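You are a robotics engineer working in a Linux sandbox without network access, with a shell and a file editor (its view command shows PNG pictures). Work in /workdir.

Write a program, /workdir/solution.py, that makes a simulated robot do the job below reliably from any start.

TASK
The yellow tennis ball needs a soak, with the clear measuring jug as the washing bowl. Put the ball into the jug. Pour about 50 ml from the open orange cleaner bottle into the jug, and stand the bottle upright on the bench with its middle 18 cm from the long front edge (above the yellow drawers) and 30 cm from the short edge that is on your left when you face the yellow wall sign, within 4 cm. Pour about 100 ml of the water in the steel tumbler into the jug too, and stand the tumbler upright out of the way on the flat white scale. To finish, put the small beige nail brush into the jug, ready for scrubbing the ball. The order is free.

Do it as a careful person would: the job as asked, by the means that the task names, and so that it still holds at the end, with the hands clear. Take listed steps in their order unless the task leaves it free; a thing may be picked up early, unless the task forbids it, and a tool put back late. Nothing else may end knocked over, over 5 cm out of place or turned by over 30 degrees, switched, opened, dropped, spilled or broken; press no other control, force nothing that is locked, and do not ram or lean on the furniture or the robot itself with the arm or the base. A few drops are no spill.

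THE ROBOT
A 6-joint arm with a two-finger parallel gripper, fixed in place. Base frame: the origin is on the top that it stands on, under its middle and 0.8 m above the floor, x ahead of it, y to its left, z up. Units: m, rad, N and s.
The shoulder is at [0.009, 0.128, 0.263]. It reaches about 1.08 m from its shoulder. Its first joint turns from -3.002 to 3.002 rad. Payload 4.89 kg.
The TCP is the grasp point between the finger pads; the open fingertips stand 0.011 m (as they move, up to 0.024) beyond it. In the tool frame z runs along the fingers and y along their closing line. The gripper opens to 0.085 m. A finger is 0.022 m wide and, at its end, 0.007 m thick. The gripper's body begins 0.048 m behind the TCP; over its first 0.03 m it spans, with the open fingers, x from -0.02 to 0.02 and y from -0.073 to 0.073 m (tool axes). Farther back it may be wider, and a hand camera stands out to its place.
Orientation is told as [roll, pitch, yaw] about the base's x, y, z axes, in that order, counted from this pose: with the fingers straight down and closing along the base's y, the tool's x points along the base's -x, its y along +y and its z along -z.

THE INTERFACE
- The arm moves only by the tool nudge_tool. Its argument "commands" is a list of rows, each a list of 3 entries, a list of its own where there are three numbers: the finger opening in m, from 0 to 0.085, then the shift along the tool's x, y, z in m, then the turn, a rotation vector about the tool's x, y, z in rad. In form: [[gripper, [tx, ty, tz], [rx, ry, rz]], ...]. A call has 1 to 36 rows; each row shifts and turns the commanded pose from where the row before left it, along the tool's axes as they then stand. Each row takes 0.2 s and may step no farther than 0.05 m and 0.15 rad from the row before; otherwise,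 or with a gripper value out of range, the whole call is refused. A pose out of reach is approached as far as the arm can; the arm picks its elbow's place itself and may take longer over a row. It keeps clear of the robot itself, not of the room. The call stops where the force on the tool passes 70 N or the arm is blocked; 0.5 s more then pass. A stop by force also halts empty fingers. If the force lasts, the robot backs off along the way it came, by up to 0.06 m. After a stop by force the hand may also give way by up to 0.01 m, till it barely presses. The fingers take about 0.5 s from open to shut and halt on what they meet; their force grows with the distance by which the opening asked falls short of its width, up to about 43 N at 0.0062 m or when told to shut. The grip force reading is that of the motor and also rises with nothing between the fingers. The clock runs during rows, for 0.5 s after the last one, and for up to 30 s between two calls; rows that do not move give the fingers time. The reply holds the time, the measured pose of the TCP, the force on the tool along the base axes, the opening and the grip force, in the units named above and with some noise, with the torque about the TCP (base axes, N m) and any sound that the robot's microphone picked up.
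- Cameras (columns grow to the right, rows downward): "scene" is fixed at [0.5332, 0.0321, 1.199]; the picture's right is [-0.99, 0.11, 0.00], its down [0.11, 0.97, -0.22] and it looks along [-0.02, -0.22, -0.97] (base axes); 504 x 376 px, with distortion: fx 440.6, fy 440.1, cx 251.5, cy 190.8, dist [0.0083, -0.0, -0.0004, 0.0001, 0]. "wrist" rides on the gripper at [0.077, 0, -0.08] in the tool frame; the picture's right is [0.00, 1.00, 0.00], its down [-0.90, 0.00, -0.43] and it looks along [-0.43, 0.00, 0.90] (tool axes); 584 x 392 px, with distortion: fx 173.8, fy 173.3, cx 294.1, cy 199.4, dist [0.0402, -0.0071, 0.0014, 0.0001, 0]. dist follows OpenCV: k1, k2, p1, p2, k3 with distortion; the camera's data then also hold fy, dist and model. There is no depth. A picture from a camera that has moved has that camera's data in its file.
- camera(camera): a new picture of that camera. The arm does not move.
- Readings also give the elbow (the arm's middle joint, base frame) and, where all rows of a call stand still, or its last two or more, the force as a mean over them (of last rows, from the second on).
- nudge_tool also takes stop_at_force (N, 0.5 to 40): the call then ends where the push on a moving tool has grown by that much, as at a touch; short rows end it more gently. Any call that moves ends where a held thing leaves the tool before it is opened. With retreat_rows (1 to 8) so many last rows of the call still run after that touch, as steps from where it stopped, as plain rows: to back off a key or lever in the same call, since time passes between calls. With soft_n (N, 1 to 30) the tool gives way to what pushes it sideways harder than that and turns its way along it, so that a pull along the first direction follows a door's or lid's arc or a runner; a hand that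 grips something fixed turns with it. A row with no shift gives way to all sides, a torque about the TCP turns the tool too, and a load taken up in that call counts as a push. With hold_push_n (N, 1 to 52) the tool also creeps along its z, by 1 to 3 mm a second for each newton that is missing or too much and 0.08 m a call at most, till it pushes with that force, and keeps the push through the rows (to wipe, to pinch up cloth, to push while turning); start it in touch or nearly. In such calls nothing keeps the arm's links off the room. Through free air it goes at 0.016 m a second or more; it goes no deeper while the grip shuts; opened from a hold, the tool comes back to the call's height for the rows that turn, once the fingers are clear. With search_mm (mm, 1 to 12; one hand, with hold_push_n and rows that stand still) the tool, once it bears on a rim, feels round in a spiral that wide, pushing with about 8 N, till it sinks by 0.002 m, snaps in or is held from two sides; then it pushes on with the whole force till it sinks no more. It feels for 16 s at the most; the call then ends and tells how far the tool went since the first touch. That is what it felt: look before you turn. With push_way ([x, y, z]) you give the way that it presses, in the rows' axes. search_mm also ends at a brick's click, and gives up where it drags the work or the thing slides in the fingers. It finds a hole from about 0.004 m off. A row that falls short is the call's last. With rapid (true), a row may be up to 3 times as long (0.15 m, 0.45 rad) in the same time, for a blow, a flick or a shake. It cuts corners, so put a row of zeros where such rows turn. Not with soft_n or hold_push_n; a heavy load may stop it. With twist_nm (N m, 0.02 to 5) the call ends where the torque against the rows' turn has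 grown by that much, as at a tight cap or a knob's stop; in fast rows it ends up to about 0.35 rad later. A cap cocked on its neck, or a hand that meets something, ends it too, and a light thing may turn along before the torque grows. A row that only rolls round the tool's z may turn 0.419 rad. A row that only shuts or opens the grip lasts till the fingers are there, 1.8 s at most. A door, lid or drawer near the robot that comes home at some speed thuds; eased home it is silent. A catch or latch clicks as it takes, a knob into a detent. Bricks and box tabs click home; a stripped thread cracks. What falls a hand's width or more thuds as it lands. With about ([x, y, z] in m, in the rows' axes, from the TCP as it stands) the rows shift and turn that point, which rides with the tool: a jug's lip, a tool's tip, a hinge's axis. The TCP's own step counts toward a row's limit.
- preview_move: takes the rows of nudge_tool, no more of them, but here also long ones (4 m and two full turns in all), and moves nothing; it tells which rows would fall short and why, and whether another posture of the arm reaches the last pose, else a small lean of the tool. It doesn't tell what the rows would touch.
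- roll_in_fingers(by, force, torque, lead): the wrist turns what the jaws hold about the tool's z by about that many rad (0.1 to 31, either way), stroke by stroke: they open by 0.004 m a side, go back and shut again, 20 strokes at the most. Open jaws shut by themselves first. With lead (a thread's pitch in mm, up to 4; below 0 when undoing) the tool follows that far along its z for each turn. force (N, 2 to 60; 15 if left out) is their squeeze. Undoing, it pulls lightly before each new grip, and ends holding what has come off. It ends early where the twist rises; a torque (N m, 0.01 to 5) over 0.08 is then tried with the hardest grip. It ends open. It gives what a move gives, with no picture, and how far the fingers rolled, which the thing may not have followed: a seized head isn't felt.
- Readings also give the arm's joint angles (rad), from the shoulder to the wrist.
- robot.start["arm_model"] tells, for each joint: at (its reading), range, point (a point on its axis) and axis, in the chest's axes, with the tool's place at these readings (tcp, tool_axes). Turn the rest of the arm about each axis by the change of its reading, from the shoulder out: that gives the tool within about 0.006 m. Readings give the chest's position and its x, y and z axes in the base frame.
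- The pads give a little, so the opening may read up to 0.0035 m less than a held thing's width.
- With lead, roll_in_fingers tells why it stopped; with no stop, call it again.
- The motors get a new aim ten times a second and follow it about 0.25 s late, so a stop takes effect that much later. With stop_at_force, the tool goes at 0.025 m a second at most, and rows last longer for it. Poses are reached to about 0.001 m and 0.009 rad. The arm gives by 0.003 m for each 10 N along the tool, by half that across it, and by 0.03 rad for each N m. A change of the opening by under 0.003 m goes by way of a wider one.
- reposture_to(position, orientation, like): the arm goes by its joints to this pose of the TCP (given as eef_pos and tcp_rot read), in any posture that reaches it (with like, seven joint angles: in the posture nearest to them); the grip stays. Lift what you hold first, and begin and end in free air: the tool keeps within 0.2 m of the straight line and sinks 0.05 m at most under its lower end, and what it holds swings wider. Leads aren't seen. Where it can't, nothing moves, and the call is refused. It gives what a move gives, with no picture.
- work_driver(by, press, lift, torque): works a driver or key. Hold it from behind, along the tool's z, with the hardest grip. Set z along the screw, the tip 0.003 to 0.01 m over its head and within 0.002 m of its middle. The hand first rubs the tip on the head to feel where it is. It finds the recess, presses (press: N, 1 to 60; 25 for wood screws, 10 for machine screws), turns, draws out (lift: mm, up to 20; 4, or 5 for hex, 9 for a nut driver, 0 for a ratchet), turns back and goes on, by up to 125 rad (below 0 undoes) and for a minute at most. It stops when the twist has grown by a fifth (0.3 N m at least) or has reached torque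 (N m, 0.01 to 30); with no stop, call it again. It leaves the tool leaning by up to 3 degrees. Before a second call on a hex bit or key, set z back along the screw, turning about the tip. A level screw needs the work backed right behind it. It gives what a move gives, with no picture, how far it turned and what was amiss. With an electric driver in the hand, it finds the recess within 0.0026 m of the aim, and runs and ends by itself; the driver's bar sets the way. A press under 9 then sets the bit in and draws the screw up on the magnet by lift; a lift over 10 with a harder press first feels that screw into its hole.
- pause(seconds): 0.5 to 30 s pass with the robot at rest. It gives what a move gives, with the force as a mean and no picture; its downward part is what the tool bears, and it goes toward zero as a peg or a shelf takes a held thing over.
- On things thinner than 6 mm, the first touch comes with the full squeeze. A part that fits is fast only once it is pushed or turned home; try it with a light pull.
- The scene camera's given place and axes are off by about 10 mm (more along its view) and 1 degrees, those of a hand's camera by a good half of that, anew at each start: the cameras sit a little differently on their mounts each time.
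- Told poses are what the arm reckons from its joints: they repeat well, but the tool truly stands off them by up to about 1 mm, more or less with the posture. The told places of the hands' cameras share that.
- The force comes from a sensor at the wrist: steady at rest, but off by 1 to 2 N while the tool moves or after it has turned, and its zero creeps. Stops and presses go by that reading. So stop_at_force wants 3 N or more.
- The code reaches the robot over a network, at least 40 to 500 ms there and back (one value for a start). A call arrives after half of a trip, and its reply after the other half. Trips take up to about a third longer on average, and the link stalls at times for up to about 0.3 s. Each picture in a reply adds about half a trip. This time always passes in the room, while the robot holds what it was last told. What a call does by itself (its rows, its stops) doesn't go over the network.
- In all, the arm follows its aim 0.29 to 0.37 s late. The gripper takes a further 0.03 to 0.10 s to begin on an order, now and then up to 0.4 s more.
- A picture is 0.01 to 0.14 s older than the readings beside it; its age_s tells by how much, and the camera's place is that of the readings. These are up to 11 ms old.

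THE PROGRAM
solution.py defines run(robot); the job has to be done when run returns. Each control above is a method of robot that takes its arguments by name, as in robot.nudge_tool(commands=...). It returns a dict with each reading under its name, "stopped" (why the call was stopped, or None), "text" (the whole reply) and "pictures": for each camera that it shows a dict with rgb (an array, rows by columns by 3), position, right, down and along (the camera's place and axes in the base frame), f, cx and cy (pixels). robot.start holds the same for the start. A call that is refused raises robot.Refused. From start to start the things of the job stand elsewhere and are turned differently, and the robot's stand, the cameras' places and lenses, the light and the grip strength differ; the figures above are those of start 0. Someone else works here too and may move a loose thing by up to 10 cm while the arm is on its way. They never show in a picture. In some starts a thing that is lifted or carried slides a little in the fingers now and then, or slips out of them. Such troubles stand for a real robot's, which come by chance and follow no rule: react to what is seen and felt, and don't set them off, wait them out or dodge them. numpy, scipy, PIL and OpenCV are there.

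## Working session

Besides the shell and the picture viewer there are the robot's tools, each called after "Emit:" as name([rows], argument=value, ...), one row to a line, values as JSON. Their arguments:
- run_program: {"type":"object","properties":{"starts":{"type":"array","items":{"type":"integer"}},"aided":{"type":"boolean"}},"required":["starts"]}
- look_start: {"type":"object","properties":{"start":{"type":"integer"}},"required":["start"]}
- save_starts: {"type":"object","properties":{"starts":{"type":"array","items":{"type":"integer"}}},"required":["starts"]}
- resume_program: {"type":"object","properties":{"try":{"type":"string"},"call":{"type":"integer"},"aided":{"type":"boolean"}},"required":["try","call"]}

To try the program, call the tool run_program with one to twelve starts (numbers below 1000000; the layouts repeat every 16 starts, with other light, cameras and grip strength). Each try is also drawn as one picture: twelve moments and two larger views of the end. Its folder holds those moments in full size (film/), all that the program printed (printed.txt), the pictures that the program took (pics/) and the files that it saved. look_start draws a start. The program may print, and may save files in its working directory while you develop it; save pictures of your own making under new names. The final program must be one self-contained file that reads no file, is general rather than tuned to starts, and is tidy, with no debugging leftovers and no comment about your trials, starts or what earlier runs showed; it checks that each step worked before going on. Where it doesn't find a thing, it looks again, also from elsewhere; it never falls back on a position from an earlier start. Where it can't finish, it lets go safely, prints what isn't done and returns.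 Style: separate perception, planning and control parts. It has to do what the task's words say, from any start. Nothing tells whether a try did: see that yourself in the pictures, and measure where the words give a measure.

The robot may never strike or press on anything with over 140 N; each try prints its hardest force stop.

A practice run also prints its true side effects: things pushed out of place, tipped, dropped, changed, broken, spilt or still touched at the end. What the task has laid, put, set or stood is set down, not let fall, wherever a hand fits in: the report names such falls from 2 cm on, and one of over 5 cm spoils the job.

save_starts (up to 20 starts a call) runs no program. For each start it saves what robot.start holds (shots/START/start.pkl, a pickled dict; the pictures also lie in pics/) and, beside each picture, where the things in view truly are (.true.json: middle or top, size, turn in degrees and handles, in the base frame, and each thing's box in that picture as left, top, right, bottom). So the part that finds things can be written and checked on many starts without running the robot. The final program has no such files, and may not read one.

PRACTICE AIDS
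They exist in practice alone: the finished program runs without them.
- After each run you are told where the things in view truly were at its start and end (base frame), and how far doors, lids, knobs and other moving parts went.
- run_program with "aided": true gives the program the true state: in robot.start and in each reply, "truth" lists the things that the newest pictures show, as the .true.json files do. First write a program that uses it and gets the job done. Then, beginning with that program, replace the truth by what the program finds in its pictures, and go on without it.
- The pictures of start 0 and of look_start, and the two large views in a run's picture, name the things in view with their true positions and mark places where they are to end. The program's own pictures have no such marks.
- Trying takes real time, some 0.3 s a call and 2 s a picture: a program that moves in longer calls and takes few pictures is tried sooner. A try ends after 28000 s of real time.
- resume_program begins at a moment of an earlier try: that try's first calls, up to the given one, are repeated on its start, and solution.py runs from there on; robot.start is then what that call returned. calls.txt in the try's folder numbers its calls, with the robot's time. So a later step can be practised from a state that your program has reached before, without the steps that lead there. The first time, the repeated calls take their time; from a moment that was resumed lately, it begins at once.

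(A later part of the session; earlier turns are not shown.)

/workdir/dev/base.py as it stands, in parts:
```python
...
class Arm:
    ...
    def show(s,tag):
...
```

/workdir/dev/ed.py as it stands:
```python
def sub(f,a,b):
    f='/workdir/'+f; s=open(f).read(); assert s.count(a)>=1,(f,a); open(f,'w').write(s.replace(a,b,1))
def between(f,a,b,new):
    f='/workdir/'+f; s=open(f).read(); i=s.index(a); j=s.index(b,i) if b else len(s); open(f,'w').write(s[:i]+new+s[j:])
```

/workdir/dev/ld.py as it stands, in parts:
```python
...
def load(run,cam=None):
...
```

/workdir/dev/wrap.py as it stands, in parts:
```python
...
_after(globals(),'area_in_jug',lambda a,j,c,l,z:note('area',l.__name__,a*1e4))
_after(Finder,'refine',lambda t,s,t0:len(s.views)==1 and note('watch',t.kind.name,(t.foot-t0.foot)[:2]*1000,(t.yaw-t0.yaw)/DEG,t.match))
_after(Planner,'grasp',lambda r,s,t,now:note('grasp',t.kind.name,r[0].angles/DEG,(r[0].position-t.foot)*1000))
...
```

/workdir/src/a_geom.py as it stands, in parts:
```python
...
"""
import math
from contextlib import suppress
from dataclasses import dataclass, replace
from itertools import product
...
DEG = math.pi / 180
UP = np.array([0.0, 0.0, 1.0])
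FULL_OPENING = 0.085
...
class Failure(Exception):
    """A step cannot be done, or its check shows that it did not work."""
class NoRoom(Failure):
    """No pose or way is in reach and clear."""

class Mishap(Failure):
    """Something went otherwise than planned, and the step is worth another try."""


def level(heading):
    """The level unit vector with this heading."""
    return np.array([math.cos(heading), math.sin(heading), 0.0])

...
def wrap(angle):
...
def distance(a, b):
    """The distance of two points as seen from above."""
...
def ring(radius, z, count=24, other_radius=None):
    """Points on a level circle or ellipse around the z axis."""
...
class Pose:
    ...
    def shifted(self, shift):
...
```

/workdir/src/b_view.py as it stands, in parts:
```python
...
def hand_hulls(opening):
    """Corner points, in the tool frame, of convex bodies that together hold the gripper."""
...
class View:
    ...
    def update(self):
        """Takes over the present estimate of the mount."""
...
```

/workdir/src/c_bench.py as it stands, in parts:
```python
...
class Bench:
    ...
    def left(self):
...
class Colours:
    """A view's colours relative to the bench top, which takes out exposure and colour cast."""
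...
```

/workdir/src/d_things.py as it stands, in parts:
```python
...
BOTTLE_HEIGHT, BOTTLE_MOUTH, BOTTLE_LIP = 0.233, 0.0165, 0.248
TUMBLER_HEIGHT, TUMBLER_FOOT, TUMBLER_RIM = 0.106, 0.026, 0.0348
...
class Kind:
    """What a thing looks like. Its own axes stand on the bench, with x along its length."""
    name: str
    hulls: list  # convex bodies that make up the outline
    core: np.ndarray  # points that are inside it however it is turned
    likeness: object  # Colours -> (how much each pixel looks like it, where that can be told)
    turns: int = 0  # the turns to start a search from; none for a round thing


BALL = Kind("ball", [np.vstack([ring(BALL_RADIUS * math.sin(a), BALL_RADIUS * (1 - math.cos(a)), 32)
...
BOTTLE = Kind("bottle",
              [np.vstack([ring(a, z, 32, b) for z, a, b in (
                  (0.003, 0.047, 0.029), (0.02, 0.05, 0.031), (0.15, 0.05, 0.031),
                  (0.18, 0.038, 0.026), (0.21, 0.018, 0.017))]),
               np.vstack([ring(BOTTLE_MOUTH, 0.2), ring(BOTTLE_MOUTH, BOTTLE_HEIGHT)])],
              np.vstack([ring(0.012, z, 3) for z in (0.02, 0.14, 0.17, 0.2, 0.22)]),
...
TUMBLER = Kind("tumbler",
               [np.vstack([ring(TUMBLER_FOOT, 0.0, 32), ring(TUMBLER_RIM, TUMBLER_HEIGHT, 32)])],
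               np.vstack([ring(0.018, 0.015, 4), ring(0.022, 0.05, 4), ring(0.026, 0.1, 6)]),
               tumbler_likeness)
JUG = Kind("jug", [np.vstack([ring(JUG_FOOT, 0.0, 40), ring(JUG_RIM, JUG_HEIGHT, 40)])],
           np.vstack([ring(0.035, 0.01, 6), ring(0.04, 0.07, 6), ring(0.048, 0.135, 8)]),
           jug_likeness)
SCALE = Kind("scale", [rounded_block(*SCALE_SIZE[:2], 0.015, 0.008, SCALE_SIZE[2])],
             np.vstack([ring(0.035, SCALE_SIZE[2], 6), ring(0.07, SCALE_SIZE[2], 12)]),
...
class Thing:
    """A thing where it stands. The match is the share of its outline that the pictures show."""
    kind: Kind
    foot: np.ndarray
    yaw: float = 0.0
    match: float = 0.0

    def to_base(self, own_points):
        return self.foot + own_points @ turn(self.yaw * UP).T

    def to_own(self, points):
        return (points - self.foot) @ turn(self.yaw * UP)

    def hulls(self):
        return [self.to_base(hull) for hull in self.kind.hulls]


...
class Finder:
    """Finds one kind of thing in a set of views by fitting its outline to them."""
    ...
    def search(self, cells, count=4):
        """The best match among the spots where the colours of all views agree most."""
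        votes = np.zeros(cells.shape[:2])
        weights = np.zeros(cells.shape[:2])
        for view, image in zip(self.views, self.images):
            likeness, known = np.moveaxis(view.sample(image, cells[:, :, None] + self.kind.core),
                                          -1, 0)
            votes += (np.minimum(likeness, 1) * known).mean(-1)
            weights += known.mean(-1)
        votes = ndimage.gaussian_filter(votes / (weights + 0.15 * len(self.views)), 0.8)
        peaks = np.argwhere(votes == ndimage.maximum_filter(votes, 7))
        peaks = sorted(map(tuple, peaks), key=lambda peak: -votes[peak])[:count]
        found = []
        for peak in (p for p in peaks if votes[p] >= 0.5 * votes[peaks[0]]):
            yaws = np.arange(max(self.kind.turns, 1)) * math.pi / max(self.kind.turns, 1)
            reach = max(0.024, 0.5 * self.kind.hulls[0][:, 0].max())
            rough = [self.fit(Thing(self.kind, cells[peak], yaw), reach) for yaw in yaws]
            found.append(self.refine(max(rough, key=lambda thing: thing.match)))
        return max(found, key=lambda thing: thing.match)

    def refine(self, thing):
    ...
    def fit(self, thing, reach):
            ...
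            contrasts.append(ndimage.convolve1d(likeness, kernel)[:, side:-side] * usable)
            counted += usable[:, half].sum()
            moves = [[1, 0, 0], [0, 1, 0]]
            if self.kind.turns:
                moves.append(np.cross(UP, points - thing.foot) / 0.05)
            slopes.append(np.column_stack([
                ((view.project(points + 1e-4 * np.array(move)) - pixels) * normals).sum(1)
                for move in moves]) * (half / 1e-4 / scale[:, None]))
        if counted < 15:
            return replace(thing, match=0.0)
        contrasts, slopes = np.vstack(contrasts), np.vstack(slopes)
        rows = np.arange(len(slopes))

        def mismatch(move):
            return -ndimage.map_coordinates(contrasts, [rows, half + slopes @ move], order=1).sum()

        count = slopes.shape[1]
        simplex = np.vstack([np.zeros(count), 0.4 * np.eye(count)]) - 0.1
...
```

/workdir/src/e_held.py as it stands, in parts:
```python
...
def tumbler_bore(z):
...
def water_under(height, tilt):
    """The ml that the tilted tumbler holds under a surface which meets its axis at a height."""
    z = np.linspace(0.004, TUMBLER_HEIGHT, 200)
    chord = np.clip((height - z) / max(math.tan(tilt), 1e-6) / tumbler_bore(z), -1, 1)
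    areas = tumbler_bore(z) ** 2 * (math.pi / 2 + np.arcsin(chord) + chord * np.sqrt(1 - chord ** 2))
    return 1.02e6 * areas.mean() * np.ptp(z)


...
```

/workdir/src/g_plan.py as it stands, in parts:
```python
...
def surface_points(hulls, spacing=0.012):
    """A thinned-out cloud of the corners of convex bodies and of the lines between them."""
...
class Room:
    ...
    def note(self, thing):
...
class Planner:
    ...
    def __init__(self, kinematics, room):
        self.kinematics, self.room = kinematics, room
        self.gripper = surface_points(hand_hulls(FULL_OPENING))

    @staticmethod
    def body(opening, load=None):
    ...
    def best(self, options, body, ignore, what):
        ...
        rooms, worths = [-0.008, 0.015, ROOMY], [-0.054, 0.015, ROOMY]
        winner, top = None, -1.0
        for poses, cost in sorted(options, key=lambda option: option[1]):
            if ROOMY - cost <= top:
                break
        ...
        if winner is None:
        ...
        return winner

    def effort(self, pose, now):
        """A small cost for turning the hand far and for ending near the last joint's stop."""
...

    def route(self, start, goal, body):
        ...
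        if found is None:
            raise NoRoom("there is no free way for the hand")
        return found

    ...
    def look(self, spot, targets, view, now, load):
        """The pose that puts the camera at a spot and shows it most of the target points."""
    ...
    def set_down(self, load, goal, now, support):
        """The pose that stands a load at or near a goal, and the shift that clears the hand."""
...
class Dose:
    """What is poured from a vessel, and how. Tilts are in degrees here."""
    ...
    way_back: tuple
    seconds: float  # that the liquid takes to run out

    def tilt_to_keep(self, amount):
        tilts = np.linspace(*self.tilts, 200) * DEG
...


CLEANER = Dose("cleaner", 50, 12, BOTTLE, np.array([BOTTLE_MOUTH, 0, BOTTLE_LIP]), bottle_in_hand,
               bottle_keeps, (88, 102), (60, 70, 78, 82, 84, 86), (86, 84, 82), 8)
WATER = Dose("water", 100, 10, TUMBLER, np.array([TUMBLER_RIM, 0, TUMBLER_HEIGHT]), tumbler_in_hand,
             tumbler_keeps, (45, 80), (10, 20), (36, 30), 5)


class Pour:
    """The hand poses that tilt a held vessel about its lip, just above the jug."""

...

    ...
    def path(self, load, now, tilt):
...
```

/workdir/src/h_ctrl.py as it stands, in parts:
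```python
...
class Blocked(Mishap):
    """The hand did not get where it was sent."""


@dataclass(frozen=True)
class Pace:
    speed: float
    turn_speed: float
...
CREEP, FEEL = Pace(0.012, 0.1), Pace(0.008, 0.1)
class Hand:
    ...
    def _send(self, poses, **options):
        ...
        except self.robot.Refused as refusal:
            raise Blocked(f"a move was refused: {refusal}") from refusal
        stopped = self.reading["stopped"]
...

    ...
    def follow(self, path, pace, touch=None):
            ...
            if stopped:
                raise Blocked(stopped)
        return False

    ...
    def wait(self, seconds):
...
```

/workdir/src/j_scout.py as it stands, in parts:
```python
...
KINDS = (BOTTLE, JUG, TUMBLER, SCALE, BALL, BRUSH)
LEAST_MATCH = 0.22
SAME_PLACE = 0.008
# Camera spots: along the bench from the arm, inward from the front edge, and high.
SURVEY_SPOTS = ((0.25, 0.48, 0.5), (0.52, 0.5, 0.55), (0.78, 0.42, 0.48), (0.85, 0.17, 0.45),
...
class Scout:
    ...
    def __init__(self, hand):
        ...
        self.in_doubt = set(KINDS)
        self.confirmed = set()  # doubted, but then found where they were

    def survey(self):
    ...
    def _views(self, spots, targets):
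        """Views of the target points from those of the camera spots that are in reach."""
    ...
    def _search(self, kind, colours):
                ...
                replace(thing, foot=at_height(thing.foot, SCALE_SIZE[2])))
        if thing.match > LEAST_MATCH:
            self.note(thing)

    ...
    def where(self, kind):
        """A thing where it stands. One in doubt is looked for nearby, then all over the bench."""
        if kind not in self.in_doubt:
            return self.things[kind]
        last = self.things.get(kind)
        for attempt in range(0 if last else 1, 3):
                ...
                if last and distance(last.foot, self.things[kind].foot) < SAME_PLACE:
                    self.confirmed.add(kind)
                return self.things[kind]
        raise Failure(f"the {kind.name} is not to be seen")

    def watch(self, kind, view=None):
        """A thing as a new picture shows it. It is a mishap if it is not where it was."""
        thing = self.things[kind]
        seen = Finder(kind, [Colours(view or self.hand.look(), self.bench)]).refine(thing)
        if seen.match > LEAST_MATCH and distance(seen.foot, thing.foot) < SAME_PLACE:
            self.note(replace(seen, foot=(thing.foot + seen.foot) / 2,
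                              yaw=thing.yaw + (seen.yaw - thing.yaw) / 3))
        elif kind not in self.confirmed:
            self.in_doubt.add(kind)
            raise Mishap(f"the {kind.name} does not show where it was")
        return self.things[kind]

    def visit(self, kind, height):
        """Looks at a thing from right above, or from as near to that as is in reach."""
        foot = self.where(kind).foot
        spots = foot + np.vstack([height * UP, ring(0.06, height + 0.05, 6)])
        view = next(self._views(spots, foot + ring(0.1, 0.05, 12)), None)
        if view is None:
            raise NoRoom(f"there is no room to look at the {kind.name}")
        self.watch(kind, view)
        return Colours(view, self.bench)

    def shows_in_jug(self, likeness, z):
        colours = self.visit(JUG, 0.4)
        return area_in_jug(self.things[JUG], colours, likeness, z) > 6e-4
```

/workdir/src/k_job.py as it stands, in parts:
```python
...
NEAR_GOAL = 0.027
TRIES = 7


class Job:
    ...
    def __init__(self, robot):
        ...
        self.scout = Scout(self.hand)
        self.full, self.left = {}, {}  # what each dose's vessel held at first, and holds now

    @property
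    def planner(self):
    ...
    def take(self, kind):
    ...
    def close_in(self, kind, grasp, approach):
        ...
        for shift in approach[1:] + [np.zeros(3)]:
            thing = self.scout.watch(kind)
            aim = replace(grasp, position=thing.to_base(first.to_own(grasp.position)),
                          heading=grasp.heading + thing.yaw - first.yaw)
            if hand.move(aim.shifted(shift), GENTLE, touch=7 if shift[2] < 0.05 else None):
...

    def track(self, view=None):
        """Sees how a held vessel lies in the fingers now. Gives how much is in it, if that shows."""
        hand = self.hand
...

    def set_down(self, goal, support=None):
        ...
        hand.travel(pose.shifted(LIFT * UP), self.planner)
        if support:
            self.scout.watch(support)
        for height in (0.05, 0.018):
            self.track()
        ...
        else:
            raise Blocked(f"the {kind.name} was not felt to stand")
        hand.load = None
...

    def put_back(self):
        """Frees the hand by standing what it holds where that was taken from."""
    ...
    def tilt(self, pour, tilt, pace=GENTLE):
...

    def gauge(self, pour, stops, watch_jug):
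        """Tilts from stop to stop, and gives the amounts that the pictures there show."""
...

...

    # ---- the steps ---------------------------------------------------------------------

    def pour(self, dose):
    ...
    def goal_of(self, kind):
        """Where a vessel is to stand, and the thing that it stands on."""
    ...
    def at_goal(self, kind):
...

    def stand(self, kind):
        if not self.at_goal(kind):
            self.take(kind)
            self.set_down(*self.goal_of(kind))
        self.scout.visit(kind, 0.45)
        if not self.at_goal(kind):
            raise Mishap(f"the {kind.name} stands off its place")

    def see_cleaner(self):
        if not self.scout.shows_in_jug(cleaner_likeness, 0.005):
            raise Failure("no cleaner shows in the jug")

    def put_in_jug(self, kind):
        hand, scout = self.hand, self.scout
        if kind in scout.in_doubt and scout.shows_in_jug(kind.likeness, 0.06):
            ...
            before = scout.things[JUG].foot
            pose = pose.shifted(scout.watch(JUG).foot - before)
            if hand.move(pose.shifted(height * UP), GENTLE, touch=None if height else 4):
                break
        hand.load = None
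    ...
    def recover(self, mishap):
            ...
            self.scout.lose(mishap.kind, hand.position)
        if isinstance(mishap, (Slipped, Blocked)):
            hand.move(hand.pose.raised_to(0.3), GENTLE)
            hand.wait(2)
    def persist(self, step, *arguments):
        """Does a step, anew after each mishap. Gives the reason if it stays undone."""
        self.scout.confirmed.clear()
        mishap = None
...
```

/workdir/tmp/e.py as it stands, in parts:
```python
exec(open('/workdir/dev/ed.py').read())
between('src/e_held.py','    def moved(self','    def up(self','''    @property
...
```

```bash
cd /workdir && grep -h "found" runs/019_start*/notes.txt | awk '{print $5, $(NF-1), $NF}' | sort | tr '\n' ';'; python3 - <<'E'
exec(open('dev/ed.py').read())
# geometry
sub('src/a_geom.py','''class Mishap(Failure):
    """Something went otherwise than planned, and the step is worth another try."""
''','''class Mishap(Failure):
    """Something went otherwise than planned, and the step is worth another try."""


class NoWay(NoRoom, Mishap):
    """No way leads to a chosen pose, but another pose may do."""
''')
sub('src/a_geom.py',"import math\n","import math\nfrom collections import Counter\n")
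# things
sub('src/d_things.py',"    turns: int = 0  # the turns to start a search from; none for a round thing\n","    turns: int = 0  # the turns to start a search from; none for a round thing\n    least_match: float = 0.25\n")
sub('src/d_things.py',"           jug_likeness)\n","           jug_likeness, least_match=0.13)\n")
sub('src/d_things.py','''    """A thing where it stands. The match is the share of its outline that the pictures show."""''','''    """A thing where it stands.

    The match is the contrast along its outline, or None where too little of that is in sight.
    """''')
sub('src/d_things.py',"    match: float = 0.0\n","    match: float = None\n")
sub('src/d_things.py',"        if counted < 15:\n            return replace(thing, match=0.0)","        if counted < 20:\n            return replace(thing, match=None)")
sub('src/d_things.py',"max(rough, key=lambda thing: thing.match)","max(rough, key=lambda thing: thing.match or 0)")
sub('src/d_things.py',"max(found, key=lambda thing: thing.match)","max(found, key=lambda thing: thing.match or 0)")
# planner
sub('src/g_plan.py',"        self.gripper = surface_points(hand_hulls(FULL_OPENING))\n","        self.gripper = surface_points(hand_hulls(FULL_OPENING))\n        self.shunned = []  # poses that the hand did not get to\n")
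sub('src/g_plan.py',"""        winner, top = None, -1.0
        for poses, cost in sorted""","""        winner, top = None, -1.0
        options = [(poses, cost + 0.1 * self.setbacks(poses)) for poses, cost in options]
        for poses, cost in sorted""")
sub('src/g_plan.py',"""    def effort(self""","""    def setbacks(self, poses):
        \"\"\"How often the hand has failed to get to a pose like one of these.\"\"\"
        return sum(any(distance(pose.position, other.position) < 0.06
                       and np.abs(wrap(pose.angles - other.angles)).max() < 14 * DEG
                       for pose in poses) for other in self.shunned)

    def effort(self""")
sub('src/g_plan.py',"""            raise NoRoom("there is no free way for the hand")""","""            self.shunned.append(goal)
            raise NoWay("there is no free way for the hand")""")
sub('src/g_plan.py',"    seconds: float  # that the liquid takes to run out\n","    seconds: float  # that the liquid takes to run out\n    least_lean: float  # a vessel that has sagged further in the grip can't be gauged\n")
between('src/g_plan.py','CLEANER = Dose(','class Pour:','''CLEANER = Dose("cleaner", 50, 12, BOTTLE, np.array([BOTTLE_MOUTH, 0, BOTTLE_LIP]), bottle_in_hand,
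               bottle_keeps, (88, 102), (50, 62, 76, 82, 84, 86), (84, 82.5, 81), 8, 49)
WATER = Dose("water", 100, 10, TUMBLER, np.array([TUMBLER_RIM, 0, TUMBLER_HEIGHT]), tumbler_in_hand,
             tumbler_keeps, (45, 80), (4, 10), (36, 30), 5, 22)


''')
# control
sub('src/h_ctrl.py','''    """The hand did not get where it was sent."""
''','''    """The hand did not get where it was sent."""

    def __init__(self, reason, goal):
        super().__init__(reason)
        self.goal = goal
''')
sub('src/h_ctrl.py','''raise Blocked(f"a move was refused: {refusal}") from refusal''','''raise Blocked(f"a move was refused: {refusal}", poses[-1]) from refusal''')
sub('src/h_ctrl.py',"raise Blocked(stopped)","raise Blocked(stopped, path[-1])")
# scout
sub('src/j_scout.py',"LEAST_MATCH = 0.22\n","")
sub('src/j_scout.py',"        self.confirmed = set()  # doubted, but then found where they were\n","        self.false_alarms = Counter()  # how often each was doubted, and found where it had been\n")
sub('src/j_scout.py',"        if thing.match > LEAST_MATCH:\n            self.note(thing)","        if (thing.match or 0) > kind.least_match:\n            self.note(thing)")
sub('src/j_scout.py',"                    self.confirmed.add(kind)\n","                    self.false_alarms[kind] += 1\n")
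between('src/j_scout.py',"    def watch(","    def shows_in_jug",'''    def watch(self, kind, view=None):
        """Follows a thing by a new picture, and tells whether enough of it is in sight for that.

        It is a mishap if it is not where it was.
        """
        thing = self.things[kind]
        seen = Finder(kind, [Colours(view or self.hand.look(), self.bench)]).refine(thing)
        if seen.match is None:
            return False
        leeway = 1 + self.false_alarms[kind]
        if (seen.match < kind.least_match / leeway
                or distance(seen.foot, thing.foot) > SAME_PLACE * leeway):
            self.in_doubt.add(kind)
            raise Mishap(f"the {kind.name} does not show where it was")
        self.note(replace(seen, foot=(thing.foot + seen.foot) / 2,
                          yaw=thing.yaw + (seen.yaw - thing.yaw) / 3))
        return True

    def visit(self, kind, height):
        """Looks at a thing from above, or from beside that where a load would hide it."""
        foot, hand = self.where(kind).foot, self.hand
        spots = sorted(foot + ring(0.18 if hand.load else 0.06, height + 0.05, 6),
                       key=lambda spot: distance(spot, hand.position))
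        spots = spots if hand.load else [foot + height * UP] + spots
        for view in self._views(spots, foot + ring(0.1, 0.05, 12)):
            if self.watch(kind, view):
                return Colours(view, self.bench)
        raise NoRoom(f"there is no room to look at the {kind.name}")

''')
# job
sub('src/k_job.py',"TRIES = 7\n",'''TRIES, NEW_GRIPS = 8, 3


class Sagged(Mishap):
    """A vessel lies in the fingers so that it can't be gauged."""
''')
sub('src/k_job.py',"holds now\n","holds now\n        self.new_grips = Counter()\n")
sub('src/k_job.py',"            thing = self.scout.watch(kind)\n","            self.scout.watch(kind)\n            thing = self.scout.things[kind]\n")
sub('src/k_job.py',"        if support:\n            self.scout.watch(support)\n","")
sub('src/k_job.py',"""            raise Blocked(f"the {kind.name} was not felt to stand")""","""            self.scout.in_doubt.update([support] if support else [])
            raise Blocked(f"the {kind.name} was not felt to stand", pose)""")
between('src/k_job.py',"    def gauge(","    # ---- the steps",'''    def check_grip(self, dose):
        if (self.hand.load.upright_lean < dose.least_lean * DEG
                and self.new_grips[dose] < NEW_GRIPS):
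            self.new_grips[dose] += 1
            raise Sagged(f"the {dose.vessel.name} has sagged in the fingers")

    def gauge(self, pour, stops, before):
        """Tilts from stop to stop, and gives the amounts that the pictures there show."""
        amounts = []
        for stop in stops:
            self.tilt(pour, stop * DEG)
            view = self.hand.look()
            amounts.append(self.track(view))
            if before:
                self.check_grip(pour.dose)
                if stop < 65 and self.scout.watch(JUG, view):
                    pour.jug = self.scout.things[JUG]
        return [amount for amount in amounts if amount is not None]

    def let_run(self, pour, tilt):
        """Keeps the vessel at a tilt, even if it sags in the grip, while the liquid runs out."""
        hand = self.hand
        self.tilt(pour, tilt - 8 * DEG)
        for _ in range(4):
            self.tilt(pour, tilt, CREEP)
            end = hand.reading["time"] + pour.dose.seconds
            while True:
                hand.wait(1.5)
                self.track()
                self.check_grip(pour.dose)
                if hand.load.tilt(hand.axes) < tilt - 0.4 * DEG:
                    break
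                if hand.reading["time"] > end:
                    return

    def measure_out(self, pour):
        """Pours, gauges what is left, and tops up until the dose is out."""
        dose = pour.dose
        amounts = self.gauge(pour, dose.way_down, True)
        if amounts:
            self.left[dose] = np.median(amounts)
            self.full.setdefault(dose, self.left[dose])
        if dose not in self.full:
            raise Sagged(f"the {dose.liquid} does not show in the {dose.vessel.name}")
        wanted = aim = self.full[dose] - dose.amount
        for _ in range(4):
            if self.left[dose] < wanted + dose.tolerance:
                return
            self.let_run(pour, dose.tilt_to_keep(aim))
            expected = self.left[dose] = dose.keeps(self.hand.load.tilt(self.hand.axes))
            self.left[dose] = np.median(self.gauge(pour, dose.way_back, False) + [expected])
            aim = expected - 0.8 * (self.left[dose] - wanted)
        raise Failure(f"too little {dose.liquid} runs out")

''')
between('src/k_job.py',"    def stand(self","    def see_cleaner",'''    def stand(self, kind):
        scout, support = self.scout, self.goal_of(kind)[1]
        if not self.at_goal(kind):
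            self.take(kind)
            if support:
                scout.visit(support, 0.35)
            self.set_down(*self.goal_of(kind))
        view = scout.visit(kind, 0.45).view
        if support:
            scout.watch(support, view)
        if not self.at_goal(kind):
            raise Mishap(f"the {kind.name} stands off its place")

''')
sub('src/k_job.py',"            pose = pose.shifted(scout.watch(JUG).foot - before)\n","            scout.watch(JUG)\n            pose = pose.shifted(scout.things[JUG].foot - before)\n")
sub('src/k_job.py',"""        if isinstance(mishap, (Slipped, Blocked)):
""","""        if isinstance(mishap, Blocked) and self.planner:
            self.planner.shunned.append(mishap.goal)
        if isinstance(mishap, Sagged):
            self.put_back()
        if isinstance(mishap, (Slipped, Blocked)):
""")
sub('src/k_job.py',"self.scout.confirmed.clear()","self.scout.false_alarms.clear()")
E
./build.sh dev/wrap.py; awk 'length>100{print FILENAME": "FNR}' src/*.py
```

```text
ball 0.518 11;ball 0.67 11;ball 0.703 11;ball 0.704 11;bottle 0.437 11;bottle 0.463 11;bottle 0.474 11;bottle 0.488 11;brush 0.538 11;brush 0.62 11;brush 0.635 11;brush 0.652 11;jug 0.396 5;jug 0.4 5;jug 0.401 5;jug 0.524 11;jug 0.542 11;jug 0.56 11;jug 0.584 11;scale 0.501 11;scale 0.509 11;scale 0.51 11;scale 0.584 11;scale 0.691 3;scale 0.718 3;scale 0.731 3;scale 0.737 3;scale 0.757 3;tumbler 0.389 11;tumbler 0.43 11;tumbler 0.43 11;tumbler 0.443 11;src/e_held.py: 172
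src/k_job.py: 69
```

```bash
cd /workdir && python3 - <<'E'
exec(open('dev/ed.py').read())
sub('src/d_things.py',"    least_match: float = 0.25\n","    faintest: float = 0.25  # the least match that it gives in a single picture\n")
sub('src/d_things.py',"least_match=0.13","faintest=0.13")
sub('src/j_scout.py',"kind.least_match:\n            self.note(thing)","LEAST_MATCH:\n            self.note(thing)")
sub('src/j_scout.py',"kind.least_match / leeway","kind.faintest / leeway")
sub('src/j_scout.py',"SAME_PLACE = 0.008\n","LEAST_MATCH = 0.25\nSAME_PLACE = 0.008\n")
sub('src/e_held.py',"    areas = tumbler_bore(z) ** 2 * (math.pi / 2 + np.arcsin(chord) + chord * np.sqrt(1 - chord ** 2))\n    return 1.02e6 * areas.mean() * np.ptp(z)","    wet = math.pi / 2 + np.arcsin(chord) + chord * np.sqrt(1 - chord ** 2)\n    return 1.02e6 * (wet * tumbler_bore(z) ** 2).mean() * np.ptp(z)")
sub('src/k_job.py',"Sees how a held vessel lies in the fingers now. Gives how much is in it, if that shows.","Sees how a held vessel lies in the fingers. Gives how much is in it, if that shows.")
sub('dev/wrap.py',"(t.yaw-t0.yaw)/DEG,t.match))","(t.yaw-t0.yaw)/DEG,t.match))")
E
./build.sh dev/wrap.py
```

```text
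(no output)
```

Emit:
run_program(starts=[13,8,1,12,3,10,15,6], aided=true)

```text
start 13: the program ran to its end; ended at 388 s after 205 calls; force stops 0; side effects: none; picture: runs/022_start13/film.png
truly, at the start (base frame, m): tennis ball middle [0.6, 0.064, 0.033], turned 138.0 degrees; measuring jug middle [0.755, -0.046, 0.073], turned -93.0 degrees; cleaner bottle middle [0.6, -0.08, 0.124], turned 90.0 degrees; cleaning bench top top [0.58, -0.24, 0.0], turned 90.0 degrees; steel tumbler middle [0.298, -0.11, 0.053], turned -107.0 degrees; kitchen scale pan top [0.4, -0.518, 0.018], turned -180.0 degrees; nail brush middle [0.43, 0.078, 0.017], turned 47.0 degrees
truly, at the end (base frame, m): tennis ball middle [0.756, -0.031, 0.037], turned 137.0 degrees; measuring jug middle [0.755, -0.046, 0.073], turned -93.0 degrees; cleaner bottle middle [0.978, -0.045, 0.124], turned -116.0 degrees; cleaning bench top top [0.58, -0.24, 0.0], turned 90.0 degrees; steel tumbler middle [0.4, -0.516, 0.071], turned -106.0 degrees; kitchen scale pan top [0.4, -0.518, 0.018], turned -180.0 degrees; nail brush middle [0.754, -0.032, 0.087], turned 50.0 degrees; spray bottle trigger middle [0.72, -0.483, 0.225], turned to -0.0 degrees (shut 0.0, open 20.0); kitchen scale tare button middle [0.345, -0.414, 0.019], slid to -0.0 (shut 0.0, open 0.002); short five kilo dumbbell middle [0.52, -0.26, 0.073], turned -180.0 degrees; kitchen scale middle [0.4, -0.5, 0.009], turned -180.0 degrees; short two and a half kilo dumbbell middle [0.28, -0.26, 0.059], turned -180.0 degrees; surface spray bottle middle [0.72, -0.52, 0.135], turned -90.0 degrees
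truly, parts that move: kitchen scale tare button slides from 0 (shut) to 2 (open) mm: -0 at the start, -0 to -0 on the way, -0 at the end; bench wipes pack lid turns from 0 (shut) to 150 (open) degrees: -0 at the start, -0 to -0 on the way, -0 at the end; spray bottle trigger turns from 0 (shut) to 20 (open) degrees: -0 at the start, -0 to -0 on the way, -0 at the end; dial turns from 0 (shut) to 355 (open) degrees: 0 at the start, 0 to 0 on the way, 0 at the end
Poured about 65 ml of cleaner.
Poured about 93 ml of water.
The job is done.

start 8: the program ran to its end; ended at 402 s after 183 calls; force stops 0; side effects: none; picture: runs/022_start8/film.png
truly, at the start (base frame, m): tennis ball middle [0.544, 0.101, 0.033], turned -47.0 degrees; measuring jug middle [0.72, -0.035, 0.073], turned 90.0 degrees; cleaner bottle middle [0.546, -0.091, 0.124], turned 106.0 degrees; cleaning bench top top [0.53, -0.24, 0.0], turned 90.0 degrees; steel tumbler middle [0.442, -0.05, 0.053], turned 162.0 degrees; kitchen scale pan top [0.35, -0.518, 0.018], turned -180.0 degrees; nail brush middle [0.256, 0.049, 0.017], turned -88.0 degrees
truly, at the end (base frame, m): tennis ball middle [0.719, -0.066, 0.037], turned -49.0 degrees; measuring jug middle [0.72, -0.035, 0.073], turned 90.0 degrees; cleaner bottle middle [0.926, -0.043, 0.124], turned 62.0 degrees; cleaning bench top top [0.53, -0.24, 0.0], turned 90.0 degrees; steel tumbler middle [0.35, -0.515, 0.071], turned -178.0 degrees; kitchen scale pan top [0.35, -0.518, 0.018], turned -180.0 degrees; nail brush middle [0.727, -0.05, 0.084], turned -99.0 degrees; spray bottle trigger middle [0.67, -0.483, 0.225], turned to -0.0 degrees (shut 0.0, open 20.0); kitchen scale tare button middle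 [0.295, -0.414, 0.019], slid to -0.0 (shut 0.0, open 0.002); short five kilo dumbbell middle [0.47, -0.26, 0.073], turned -180.0 degrees; kitchen scale middle [0.35, -0.5, 0.009], turned -180.0 degrees; short two and a half kilo dumbbell middle [0.23, -0.26, 0.059], turned -180.0 degrees; surface spray bottle middle [0.67, -0.52, 0.135], turned -90.0 degrees
truly, parts that move: kitchen scale tare button slides from 0 (shut) to 2 (open) mm: -0 at the start, -0 to -0 on the way, -0 at the end; spray bottle trigger turns from 0 (shut) to 20 (open) degrees: -0 at the start, -0 to -0 on the way, -0 at the end; dial turns from 0 (shut) to 355 (open) degrees: 0 at the start, 0 to 0 on the way, 0 at the end; right bench drawer slides from 0 (shut) to 360 (open) mm: 0 at the start, 0 to 0 on the way, 0 at the end; middle bench drawer slides from 0 (shut) to 360 (open) mm: 0 at the start, 0 to 0 on the way, 0 at the end; bench wipes pack lid turns from 0 (shut) to 150 (open) degrees: -0 at the start, -0 to -0 on the way, -0 at the end
Poured about 50 ml of cleaner.
Poured about 94 ml of water.
The job is done.

start 1: the program ran to its end; ended at 72 s after 42 calls; force stops 0; side effects: none; picture: runs/022_start1/film.png
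truly, at the start (base frame, m): tennis ball middle [0.411, 0.503, 0.033], turned 145.0 degrees; measuring jug middle [0.569, 0.519, 0.073], turned 135.0 degrees; cleaner bottle middle [0.467, 0.375, 0.124], turned 102.0 degrees; cleaning bench top top [0.58, 0.24, 0.0], turned 135.0 degrees; steel tumbler middle [0.226, 0.237, 0.053], turned -175.0 degrees; kitchen scale pan top [0.649, -0.083, 0.018], turned -135.0 degrees; nail brush middle [0.313, 0.445, 0.017], turned 79.0 degrees; short two and a half kilo dumbbell middle [0.382, 0.014, 0.059], turned -135.0 degrees; short five kilo dumbbell middle [0.552, 0.184, 0.073], turned -135.0 degrees; kitchen scale tare button middle [0.537, -0.049, 0.019], slid to -0.0 (shut 0.0, open 0.002); kitchen scale middle [0.636, -0.071, 0.009], turned -135.0 degrees; spray bottle trigger middle [0.851, 0.167, 0.225], turned to -0.0 degrees (shut 0.0, open 20.0)
truly, at the end (base frame, m): tennis ball middle [0.411, 0.503, 0.033], turned 145.0 degrees; measuring jug middle [0.569, 0.519, 0.073], turned 135.0 degrees; cleaner bottle middle [0.467, 0.375, 0.124], turned 102.0 degrees; cleaning bench top top [0.58, 0.24, 0.0], turned 135.0 degrees; steel tumbler middle [0.226, 0.237, 0.053], turned -175.0 degrees; kitchen scale pan top [0.649, -0.083, 0.018], turned -135.0 degrees; nail brush middle [0.313, 0.445, 0.017], turned 79.0 degrees
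truly, parts that move: kitchen scale tare button slides from 0 (shut) to 2 (open) mm: -0 at the start, -0 to -0 on the way, -0 at the end; spray bottle trigger turns from 0 (shut) to 20 (open) degrees: -0 at the start, -0 to -0 on the way, -0 at the end; bench wipes pack lid turns from 0 (shut) to 150 (open) degrees: -0 at the start, -0 to -0 on the way, -0 at the end; dial turns from 0 (shut) to 355 (open) degrees: 0 at the start, 0 to 0 on the way, 0 at the end
Trying again, since the arm fell short.
Trying again, since the arm fell short.
Trying again, since the arm fell short.
Trying again, since the arm fell short.
Trying again, since the arm fell short.
Trying again, since the arm fell short.
Trying again, since the arm fell short.
Trying again, since the arm fell short.
Nothing is done, since the arm fell short.

start 12: the program ran to its end; ended at 185 s after 82 calls; force stops 0; side effects: none; picture: runs/022_start12/film.png
truly, at the start (base frame, m): tennis ball middle [0.581, 0.077, 0.033], turned 50.0 degrees; measuring jug middle [0.77, -0.035, 0.073], turned 90.0 degrees; cleaner bottle middle [0.6, -0.08, 0.124], turned 90.0 degrees; cleaning bench top top [0.58, -0.24, 0.0], turned 90.0 degrees; steel tumbler middle [0.406, -0.015, 0.053], turned -149.0 degrees; kitchen scale pan top [0.4, -0.518, 0.018], turned -180.0 degrees; nail brush middle [0.513, -0.047, 0.017], turned -77.0 degrees; spray bottle trigger middle [0.72, -0.483, 0.225], turned to -0.0 degrees (shut 0.0, open 20.0); short five kilo dumbbell middle [0.52, -0.26, 0.073], turned -180.0 degrees; kitchen scale tare button middle [0.345, -0.414, 0.019], slid to -0.0 (shut 0.0, open 0.002); short two and a half kilo dumbbell middle [0.28, -0.26, 0.059], turned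 -180.0 degrees; kitchen scale middle [0.4, -0.5, 0.009], turned -180.0 degrees; surface spray bottle middle [0.72, -0.52, 0.135], turned -90.0 degrees
truly, at the end (base frame, m): tennis ball middle [0.581, 0.077, 0.033], turned 50.0 degrees; measuring jug middle [0.77, -0.035, 0.073], turned 90.0 degrees; cleaner bottle middle [0.978, -0.042, 0.124], turned -115.0 degrees; cleaning bench top top [0.58, -0.24, 0.0], turned 90.0 degrees; steel tumbler middle [0.406, -0.015, 0.053], turned -149.0 degrees; kitchen scale pan top [0.4, -0.518, 0.018], turned -180.0 degrees; nail brush middle [0.513, -0.047, 0.017], turned -77.0 degrees; drawn wet wipe middle [0.743, -0.226, 0.013], its own corners [[0.76, -0.233, 0.0], [0.733, -0.197, 0.001], [0.758, -0.276, 0.002], [0.797, -0.239, 0.0]], 19% lying open; microfibre cloth middle [1.081, -0.306, 0.005], its own corners [[1.246, -0.453, 0.003], [1.12, -0.236, 0.018], [0.92, -0.163, 0.004], [0.993, -0.384, 0.008]], 87% lying open; sponge middle [0.75, -0.38, 0.016]; lid middle [0.9, -0.45, 0.012], turned 90.0 degrees
truly, parts that move: spray bottle trigger turns from 0 (shut) to 20 (open) degrees: -0 at the start, -0 to -0 on the way, -0 at the end; kitchen scale tare button slides from 0 (shut) to 2 (open) mm: -0 at the start, -0 to -0 on the way, -0 at the end; bench wipes pack lid turns from 0 (shut) to 150 (open) degrees: -0 at the start, -0 to -0 on the way, -0 at the end
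 there is no free way for the hand.
Trying again, since there is no free way for the hand.
Trying again, since there is no free way for the hand.
Trying again, since there is no free way for the hand.
Trying again, since there is no free way for the hand.
Trying again, since there is no free way for the hand.
Trying again, since there is no free way for the hand.
Trying again, since there is no free way for the hand.
Trying again, since there is no free way for the hand.
Trying again, since there is no free way for the hand.
Trying again, since there is no free way for the hand.
Trying again, since there is no free way for the hand.
Trying again, since there is no free way for the hand.
Trying again, since there is no free way for the hand.
Trying again, since there is no free way for the hand.
Trying again, since there is no free way for the hand.
Trying again, since there is no free way for the hand.
Trying again, since there is no free way for the hand.
Trying again, since there is no free way for the hand.
Trying again, since there is no free way for the hand.
Trying again, since there is no free way for the hand.
Trying again, since there is no free way for the hand.
Trying again, since there is no free way for the hand.
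Trying again, since there is no free way for the hand.
Trying again, since there is no free way for the hand.
Trying again, since there is no free way for the hand.
Trying again, since there is no free way for the hand.
Trying again, since there is no free way for the hand.
Trying again, since there is no free way for the hand.
Trying again, since there is no free way for the hand.
Trying again, since there is no free way for the hand.
Trying again, since there is no free way for the hand.
Trying again, since there is no free way for the hand.
Trying again, since there is no free way for the hand.
Trying again, since there is no free way for the hand.
Trying again, since there is no free way for the hand.
Trying again, since there is no free way for the hand.
Trying again, since there is no free way for the hand.
Not done: stand the bottle, since there is no room to look at the bottle.
Not done: see the cleaner in the jug, since there is no room to look at the jug.
Not done: pour the water, since there is no free way for the hand.
Not done: stand the tumbler, since there is no free way for the hand.
Not done: put the ball in, since there is no free way for the hand.
Not done: put the brush in, since there is no free way for the hand.

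start 3: the program ran to its end; ended at 394 s after 214 calls; force stops 0; side effects: none; picture: runs/022_start3/film.png
truly, at the start (base frame, m): tennis ball middle [0.524, 0.03, 0.033], turned -57.0 degrees; measuring jug middle [0.768, -0.033, 0.073], turned -94.0 degrees; cleaner bottle middle [0.611, -0.071, 0.124], turned 12.0 degrees; cleaning bench top top [0.58, -0.24, 0.0], turned 90.0 degrees; steel tumbler middle [0.282, 0.054, 0.053], turned 116.0 degrees; kitchen scale pan top [0.4, -0.518, 0.018], turned -180.0 degrees; nail brush middle [0.477, -0.103, 0.017], turned 6.0 degrees; spray bottle trigger middle [0.72, -0.483, 0.225], turned to -0.0 degrees (shut 0.0, open 20.0); short five kilo dumbbell middle [0.52, -0.26, 0.073], turned -180.0 degrees
truly, at the end (base frame, m): tennis ball middle [0.77, -0.028, 0.037], turned -58.0 degrees; measuring jug middle [0.768, -0.033, 0.073], turned -94.0 degrees; cleaner bottle middle [0.979, -0.041, 0.124], turned 53.0 degrees; cleaning bench top top [0.58, -0.24, 0.0], turned 90.0 degrees; steel tumbler middle [0.4, -0.515, 0.071], turned -135.0 degrees; kitchen scale pan top [0.4, -0.518, 0.018], turned -180.0 degrees; nail brush middle [0.767, -0.01, 0.087], turned 11.0 degrees; spray bottle trigger middle [0.72, -0.483, 0.225], turned to -0.0 degrees (shut 0.0, open 20.0); kitchen scale tare button middle [0.345, -0.414, 0.019], slid to -0.0 (shut 0.0, open 0.002); short five kilo dumbbell middle [0.52, -0.26, 0.073], turned -180.0 degrees; kitchen scale middle [0.4, -0.5, 0.009], turned -180.0 degrees; short two and a half kilo dumbbell middle [0.28, -0.26, 0.059], turned -180.0 degrees; surface spray bottle middle [0.72, -0.52, 0.135], turned -90.0 degrees
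truly, parts that move: spray bottle trigger turns from 0 (shut) to 20 (open) degrees: -0 at the start, -0 to -0 on the way, -0 at the end; kitchen scale tare button slides from 0 (shut) to 2 (open) mm: -0 at the start, -0 to -0 on the way, -0 at the end; dial turns from 0 (shut) to 355 (open) degrees: 0 at the start, 0 to 0 on the way, 0 at the end; bench wipes pack lid turns from 0 (shut) to 150 (open) degrees: -0 at the start, -0 to -0 on the way, -0 at the end; middle bench drawer slides from 0 (shut) to 360 (open) mm: 0 at the start, 0 to 0 on the way, 0 at the end; left bench drawer slides from 0 (shut) to 360 (open) mm: 0 at the start, 0 to 0 on the way, 0 at the end; right bench drawer slides from 0 (shut) to 360 (open) mm: 0 at the start, 0 to 0 on the way, 0 at the end
Poured about 61 ml of cleaner.
Poured about 92 ml of water.
Trying again, since the scale does not show where it was.
The job is done.

start 10: the program ran to its end; ended at 426 s after 186 calls; force stops 0; side effects: none; picture: runs/022_start10/film.png
truly, at the start (base frame, m): tennis ball middle [0.601, 0.072, 0.033], turned -172.0 degrees; measuring jug middle [0.72, -0.035, 0.073], turned 90.0 degrees; cleaner bottle middle [0.55, -0.08, 0.124], turned 90.0 degrees; cleaning bench top top [0.53, -0.24, 0.0], turned 90.0 degrees; steel tumbler middle [0.344, 0.062, 0.053], turned 74.0 degrees; kitchen scale pan top [0.35, -0.518, 0.018], turned -180.0 degrees; nail brush middle [0.457, -0.098, 0.017], turned -86.0 degrees; spray bottle trigger middle [0.67, -0.483, 0.225], turned to -0.0 degrees (shut 0.0, open 20.0); short five kilo dumbbell middle [0.47, -0.26, 0.073], turned -180.0 degrees
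truly, at the end (base frame, m): tennis ball middle [0.72, -0.049, 0.037], turned -172.0 degrees; measuring jug middle [0.72, -0.035, 0.073], turned 90.0 degrees; cleaner bottle middle [0.925, -0.04, 0.124], turned -107.0 degrees; cleaning bench top top [0.53, -0.24, 0.0], turned 90.0 degrees; steel tumbler middle [0.35, -0.514, 0.071], turned -156.0 degrees; kitchen scale pan top [0.35, -0.518, 0.018], turned -180.0 degrees; nail brush middle [0.722, -0.046, 0.087], turned -90.0 degrees; kitchen scale tare button middle [0.295, -0.414, 0.019], slid to -0.0 (shut 0.0, open 0.002); kitchen scale middle [0.35, -0.5, 0.009], turned -180.0 degrees; short two and a half kilo dumbbell middle [0.23, -0.26, 0.059], turned -180.0 degrees; dial middle [0.03, -0.53, 0.048], turned to 0.0 degrees (shut 0.0, open 355.0); spray bottle trigger middle [0.67, -0.483, 0.225], turned to -0.0 degrees (shut 0.0, open 20.0); short five kilo dumbbell middle [0.47, -0.26, 0.073], turned -180.0 degrees; kitchen timer middle [0.03, -0.53, 0.017], turned -180.0 degrees
truly, parts that move: spray bottle trigger turns from 0 (shut) to 20 (open) degrees: -0 at the start, -0 to -0 on the way, -0 at the end; kitchen scale tare button slides from 0 (shut) to 2 (open) mm: -0 at the start, -0 to -0 on the way, -0 at the end; middle bench drawer slides from 0 (shut) to 360 (open) mm: 0 at the start, 0 to 0 on the way, 0 at the end; left bench drawer slides from 0 (shut) to 360 (open) mm: 0 at the start, 0 to 0 on the way, 0 at the end; right bench drawer slides from 0 (shut) to 360 (open) mm: 0 at the start, 0 to 0 on the way, 0 at the end; dial turns from 0 (shut) to 355 (open) degrees: 0 at the start, 0 to 0 on the way, 0 at the end
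Poured about 49 ml of cleaner.
Poured about 94 ml of water.
The job is done.

start 15: the program ran to its end; ended at 644 s after 344 calls; force stops 0; side effects: none; picture: runs/022_start15/film.png
truly, at the start (base frame, m): tennis ball middle [0.523, 0.054, 0.033], turned -21.0 degrees; measuring jug middle [0.72, -0.035, 0.073], turned 90.0 degrees; cleaner bottle middle [0.559, -0.079, 0.124], turned -125.0 degrees; cleaning bench top top [0.53, -0.24, 0.0], turned 90.0 degrees; steel tumbler middle [0.437, -0.066, 0.053], turned 178.0 degrees; kitchen scale pan top [0.35, -0.518, 0.018], turned -180.0 degrees; nail brush middle [0.243, -0.023, 0.017], turned -114.0 degrees; short five kilo dumbbell middle [0.47, -0.26, 0.073], turned -180.0 degrees
truly, at the end (base frame, m): tennis ball middle [0.728, -0.028, 0.037], turned 161.0 degrees; measuring jug middle [0.719, -0.025, 0.073], turned 92.0 degrees; cleaner bottle middle [0.929, -0.045, 0.124], turned -56.0 degrees; cleaning bench top top [0.53, -0.24, 0.0], turned 90.0 degrees; steel tumbler middle [0.347, -0.526, 0.071], turned 157.0 degrees; kitchen scale pan top [0.35, -0.518, 0.018], turned -180.0 degrees; nail brush middle [0.721, -0.045, 0.085], turned 64.0 degrees; kitchen scale tare button middle [0.295, -0.414, 0.019], slid to -0.0 (shut 0.0, open 0.002); kitchen scale middle [0.35, -0.5, 0.009], turned -180.0 degrees; short two and a half kilo dumbbell middle [0.23, -0.26, 0.059], turned -180.0 degrees; short five kilo dumbbell middle [0.47, -0.26, 0.073], turned -180.0 degrees; dial middle [0.03, -0.53, 0.048], turned to 0.0 degrees (shut 0.0, open 355.0); kitchen timer middle [0.03, -0.53, 0.017], turned -180.0 degrees
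truly, parts that move: kitchen scale tare button slides from 0 (shut) to 2 (open) mm: -0 at the start, -0 to -0 on the way, -0 at the end; spray bottle trigger turns from 0 (shut) to 20 (open) degrees: -0 at the start, -0 to -0 on the way, -0 at the end; left bench drawer slides from 0 (shut) to 360 (open) mm: 0 at the start, 0 to 0 on the way, 0 at the end; dial turns from 0 (shut) to 355 (open) degrees: 0 at the start, 0 to 0 on the way, 0 at the end; bench wipes pack lid turns from 0 (shut) to 150 (open) degrees: -0 at the start, -0 to -0 on the way, -0 at the end
Trying again, since the bottle has sagged in the fingers.
Poured about 48 ml of cleaner.
Trying again, since the water does not show in the tumbler.
Trying again, since the tumbler was not felt to stand.
Trying again, since the water does not show in the tumbler.
Trying again, since the tumbler was not felt to stand.
Trying again, since the water does not show in the tumbler.
Trying again, since the tumbler was not felt to stand.
Trying again, since the jug does not show where it was.
Trying again, since the water does not show in the tumbler.
Trying again, since the tumbler does not show where it was.
Trying again, since the jug does not show where it was.
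Trying again, since the jug does not show where it was.
Not done: pour the water, since the water does not show in the tumbler.

start 6: the program ran to its end; ended at 410 s after 202 calls; force stops 0; side effects: none; picture: runs/022_start6/film.png
truly, at the start (base frame, m): tennis ball middle [0.599, 0.073, 0.033], turned -124.0 degrees; measuring jug middle [0.77, -0.035, 0.073], turned 90.0 degrees; cleaner bottle middle [0.588, -0.053, 0.124], turned -149.0 degrees; cleaning bench top top [0.58, -0.24, 0.0], turned 90.0 degrees; steel tumbler middle [0.458, -0.071, 0.053], turned 80.0 degrees; kitchen scale pan top [0.4, -0.518, 0.018], turned -180.0 degrees; nail brush middle [0.433, 0.113, 0.017], turned -153.0 degrees; short five kilo dumbbell middle [0.52, -0.26, 0.073], turned -180.0 degrees; spray bottle trigger middle [0.72, -0.483, 0.225], turned to -0.0 degrees (shut 0.0, open 20.0); kitchen scale tare button middle [0.345, -0.414, 0.019], slid to -0.0 (shut 0.0, open 0.002); short two and a half kilo dumbbell middle [0.28, -0.26, 0.059], turned -180.0 degrees; kitchen scale middle [0.4, -0.5, 0.009], turned -180.0 degrees; surface spray bottle middle [0.72, -0.52, 0.135], turned -90.0 degrees
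truly, at the end (base frame, m): tennis ball middle [0.771, -0.05, 0.037], turned 76.0 degrees; measuring jug middle [0.77, -0.035, 0.073], turned 90.0 degrees; cleaner bottle middle [0.979, -0.043, 0.124], turned 58.0 degrees; cleaning bench top top [0.58, -0.24, 0.0], turned 90.0 degrees; steel tumbler middle [0.398, -0.516, 0.071], turned 72.0 degrees; kitchen scale pan top [0.4, -0.518, 0.018], turned -180.0 degrees; nail brush middle [0.769, -0.051, 0.087], turned -150.0 degrees; kitchen scale tare button middle [0.345, -0.414, 0.019], slid to -0.0 (shut 0.0, open 0.002); kitchen scale middle [0.4, -0.5, 0.009], turned -180.0 degrees; short two and a half kilo dumbbell middle [0.28, -0.26, 0.059], turned -180.0 degrees; dial middle [0.08, -0.53, 0.048], turned to 0.0 degrees (shut 0.0, open 355.0); short five kilo dumbbell middle [0.52, -0.26, 0.073], turned -180.0 degrees; kitchen timer middle [0.08, -0.53, 0.017], turned -180.0 degrees
truly, parts that move: spray bottle trigger turns from 0 (shut) to 20 (open) degrees: -0 at the start, -0 to -0 on the way, -0 at the end; kitchen scale tare button slides from 0 (shut) to 2 (open) mm: -0 at the start, -0 to -0 on the way, -0 at the end; dial turns from 0 (shut) to 355 (open) degrees: 0 at the start, 0 to 0 on the way, 0 at the end; bench wipes pack lid turns from 0 (shut) to 150 (open) degrees: -0 at the start, -0 to -0 on the way, -0 at the end; middle bench drawer slides from 0 (shut) to 360 (open) mm: 0 at the start, 0 to 0 on the way, 0 at the end; right bench drawer slides from 0 (shut) to 360 (open) mm: 0 at the start, 0 to 0 on the way, 0 at the end
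Poured about 53 ml of cleaner.
Poured about 100 ml of water.
Trying again, since the jug does not show where it was.
The job is done.
```

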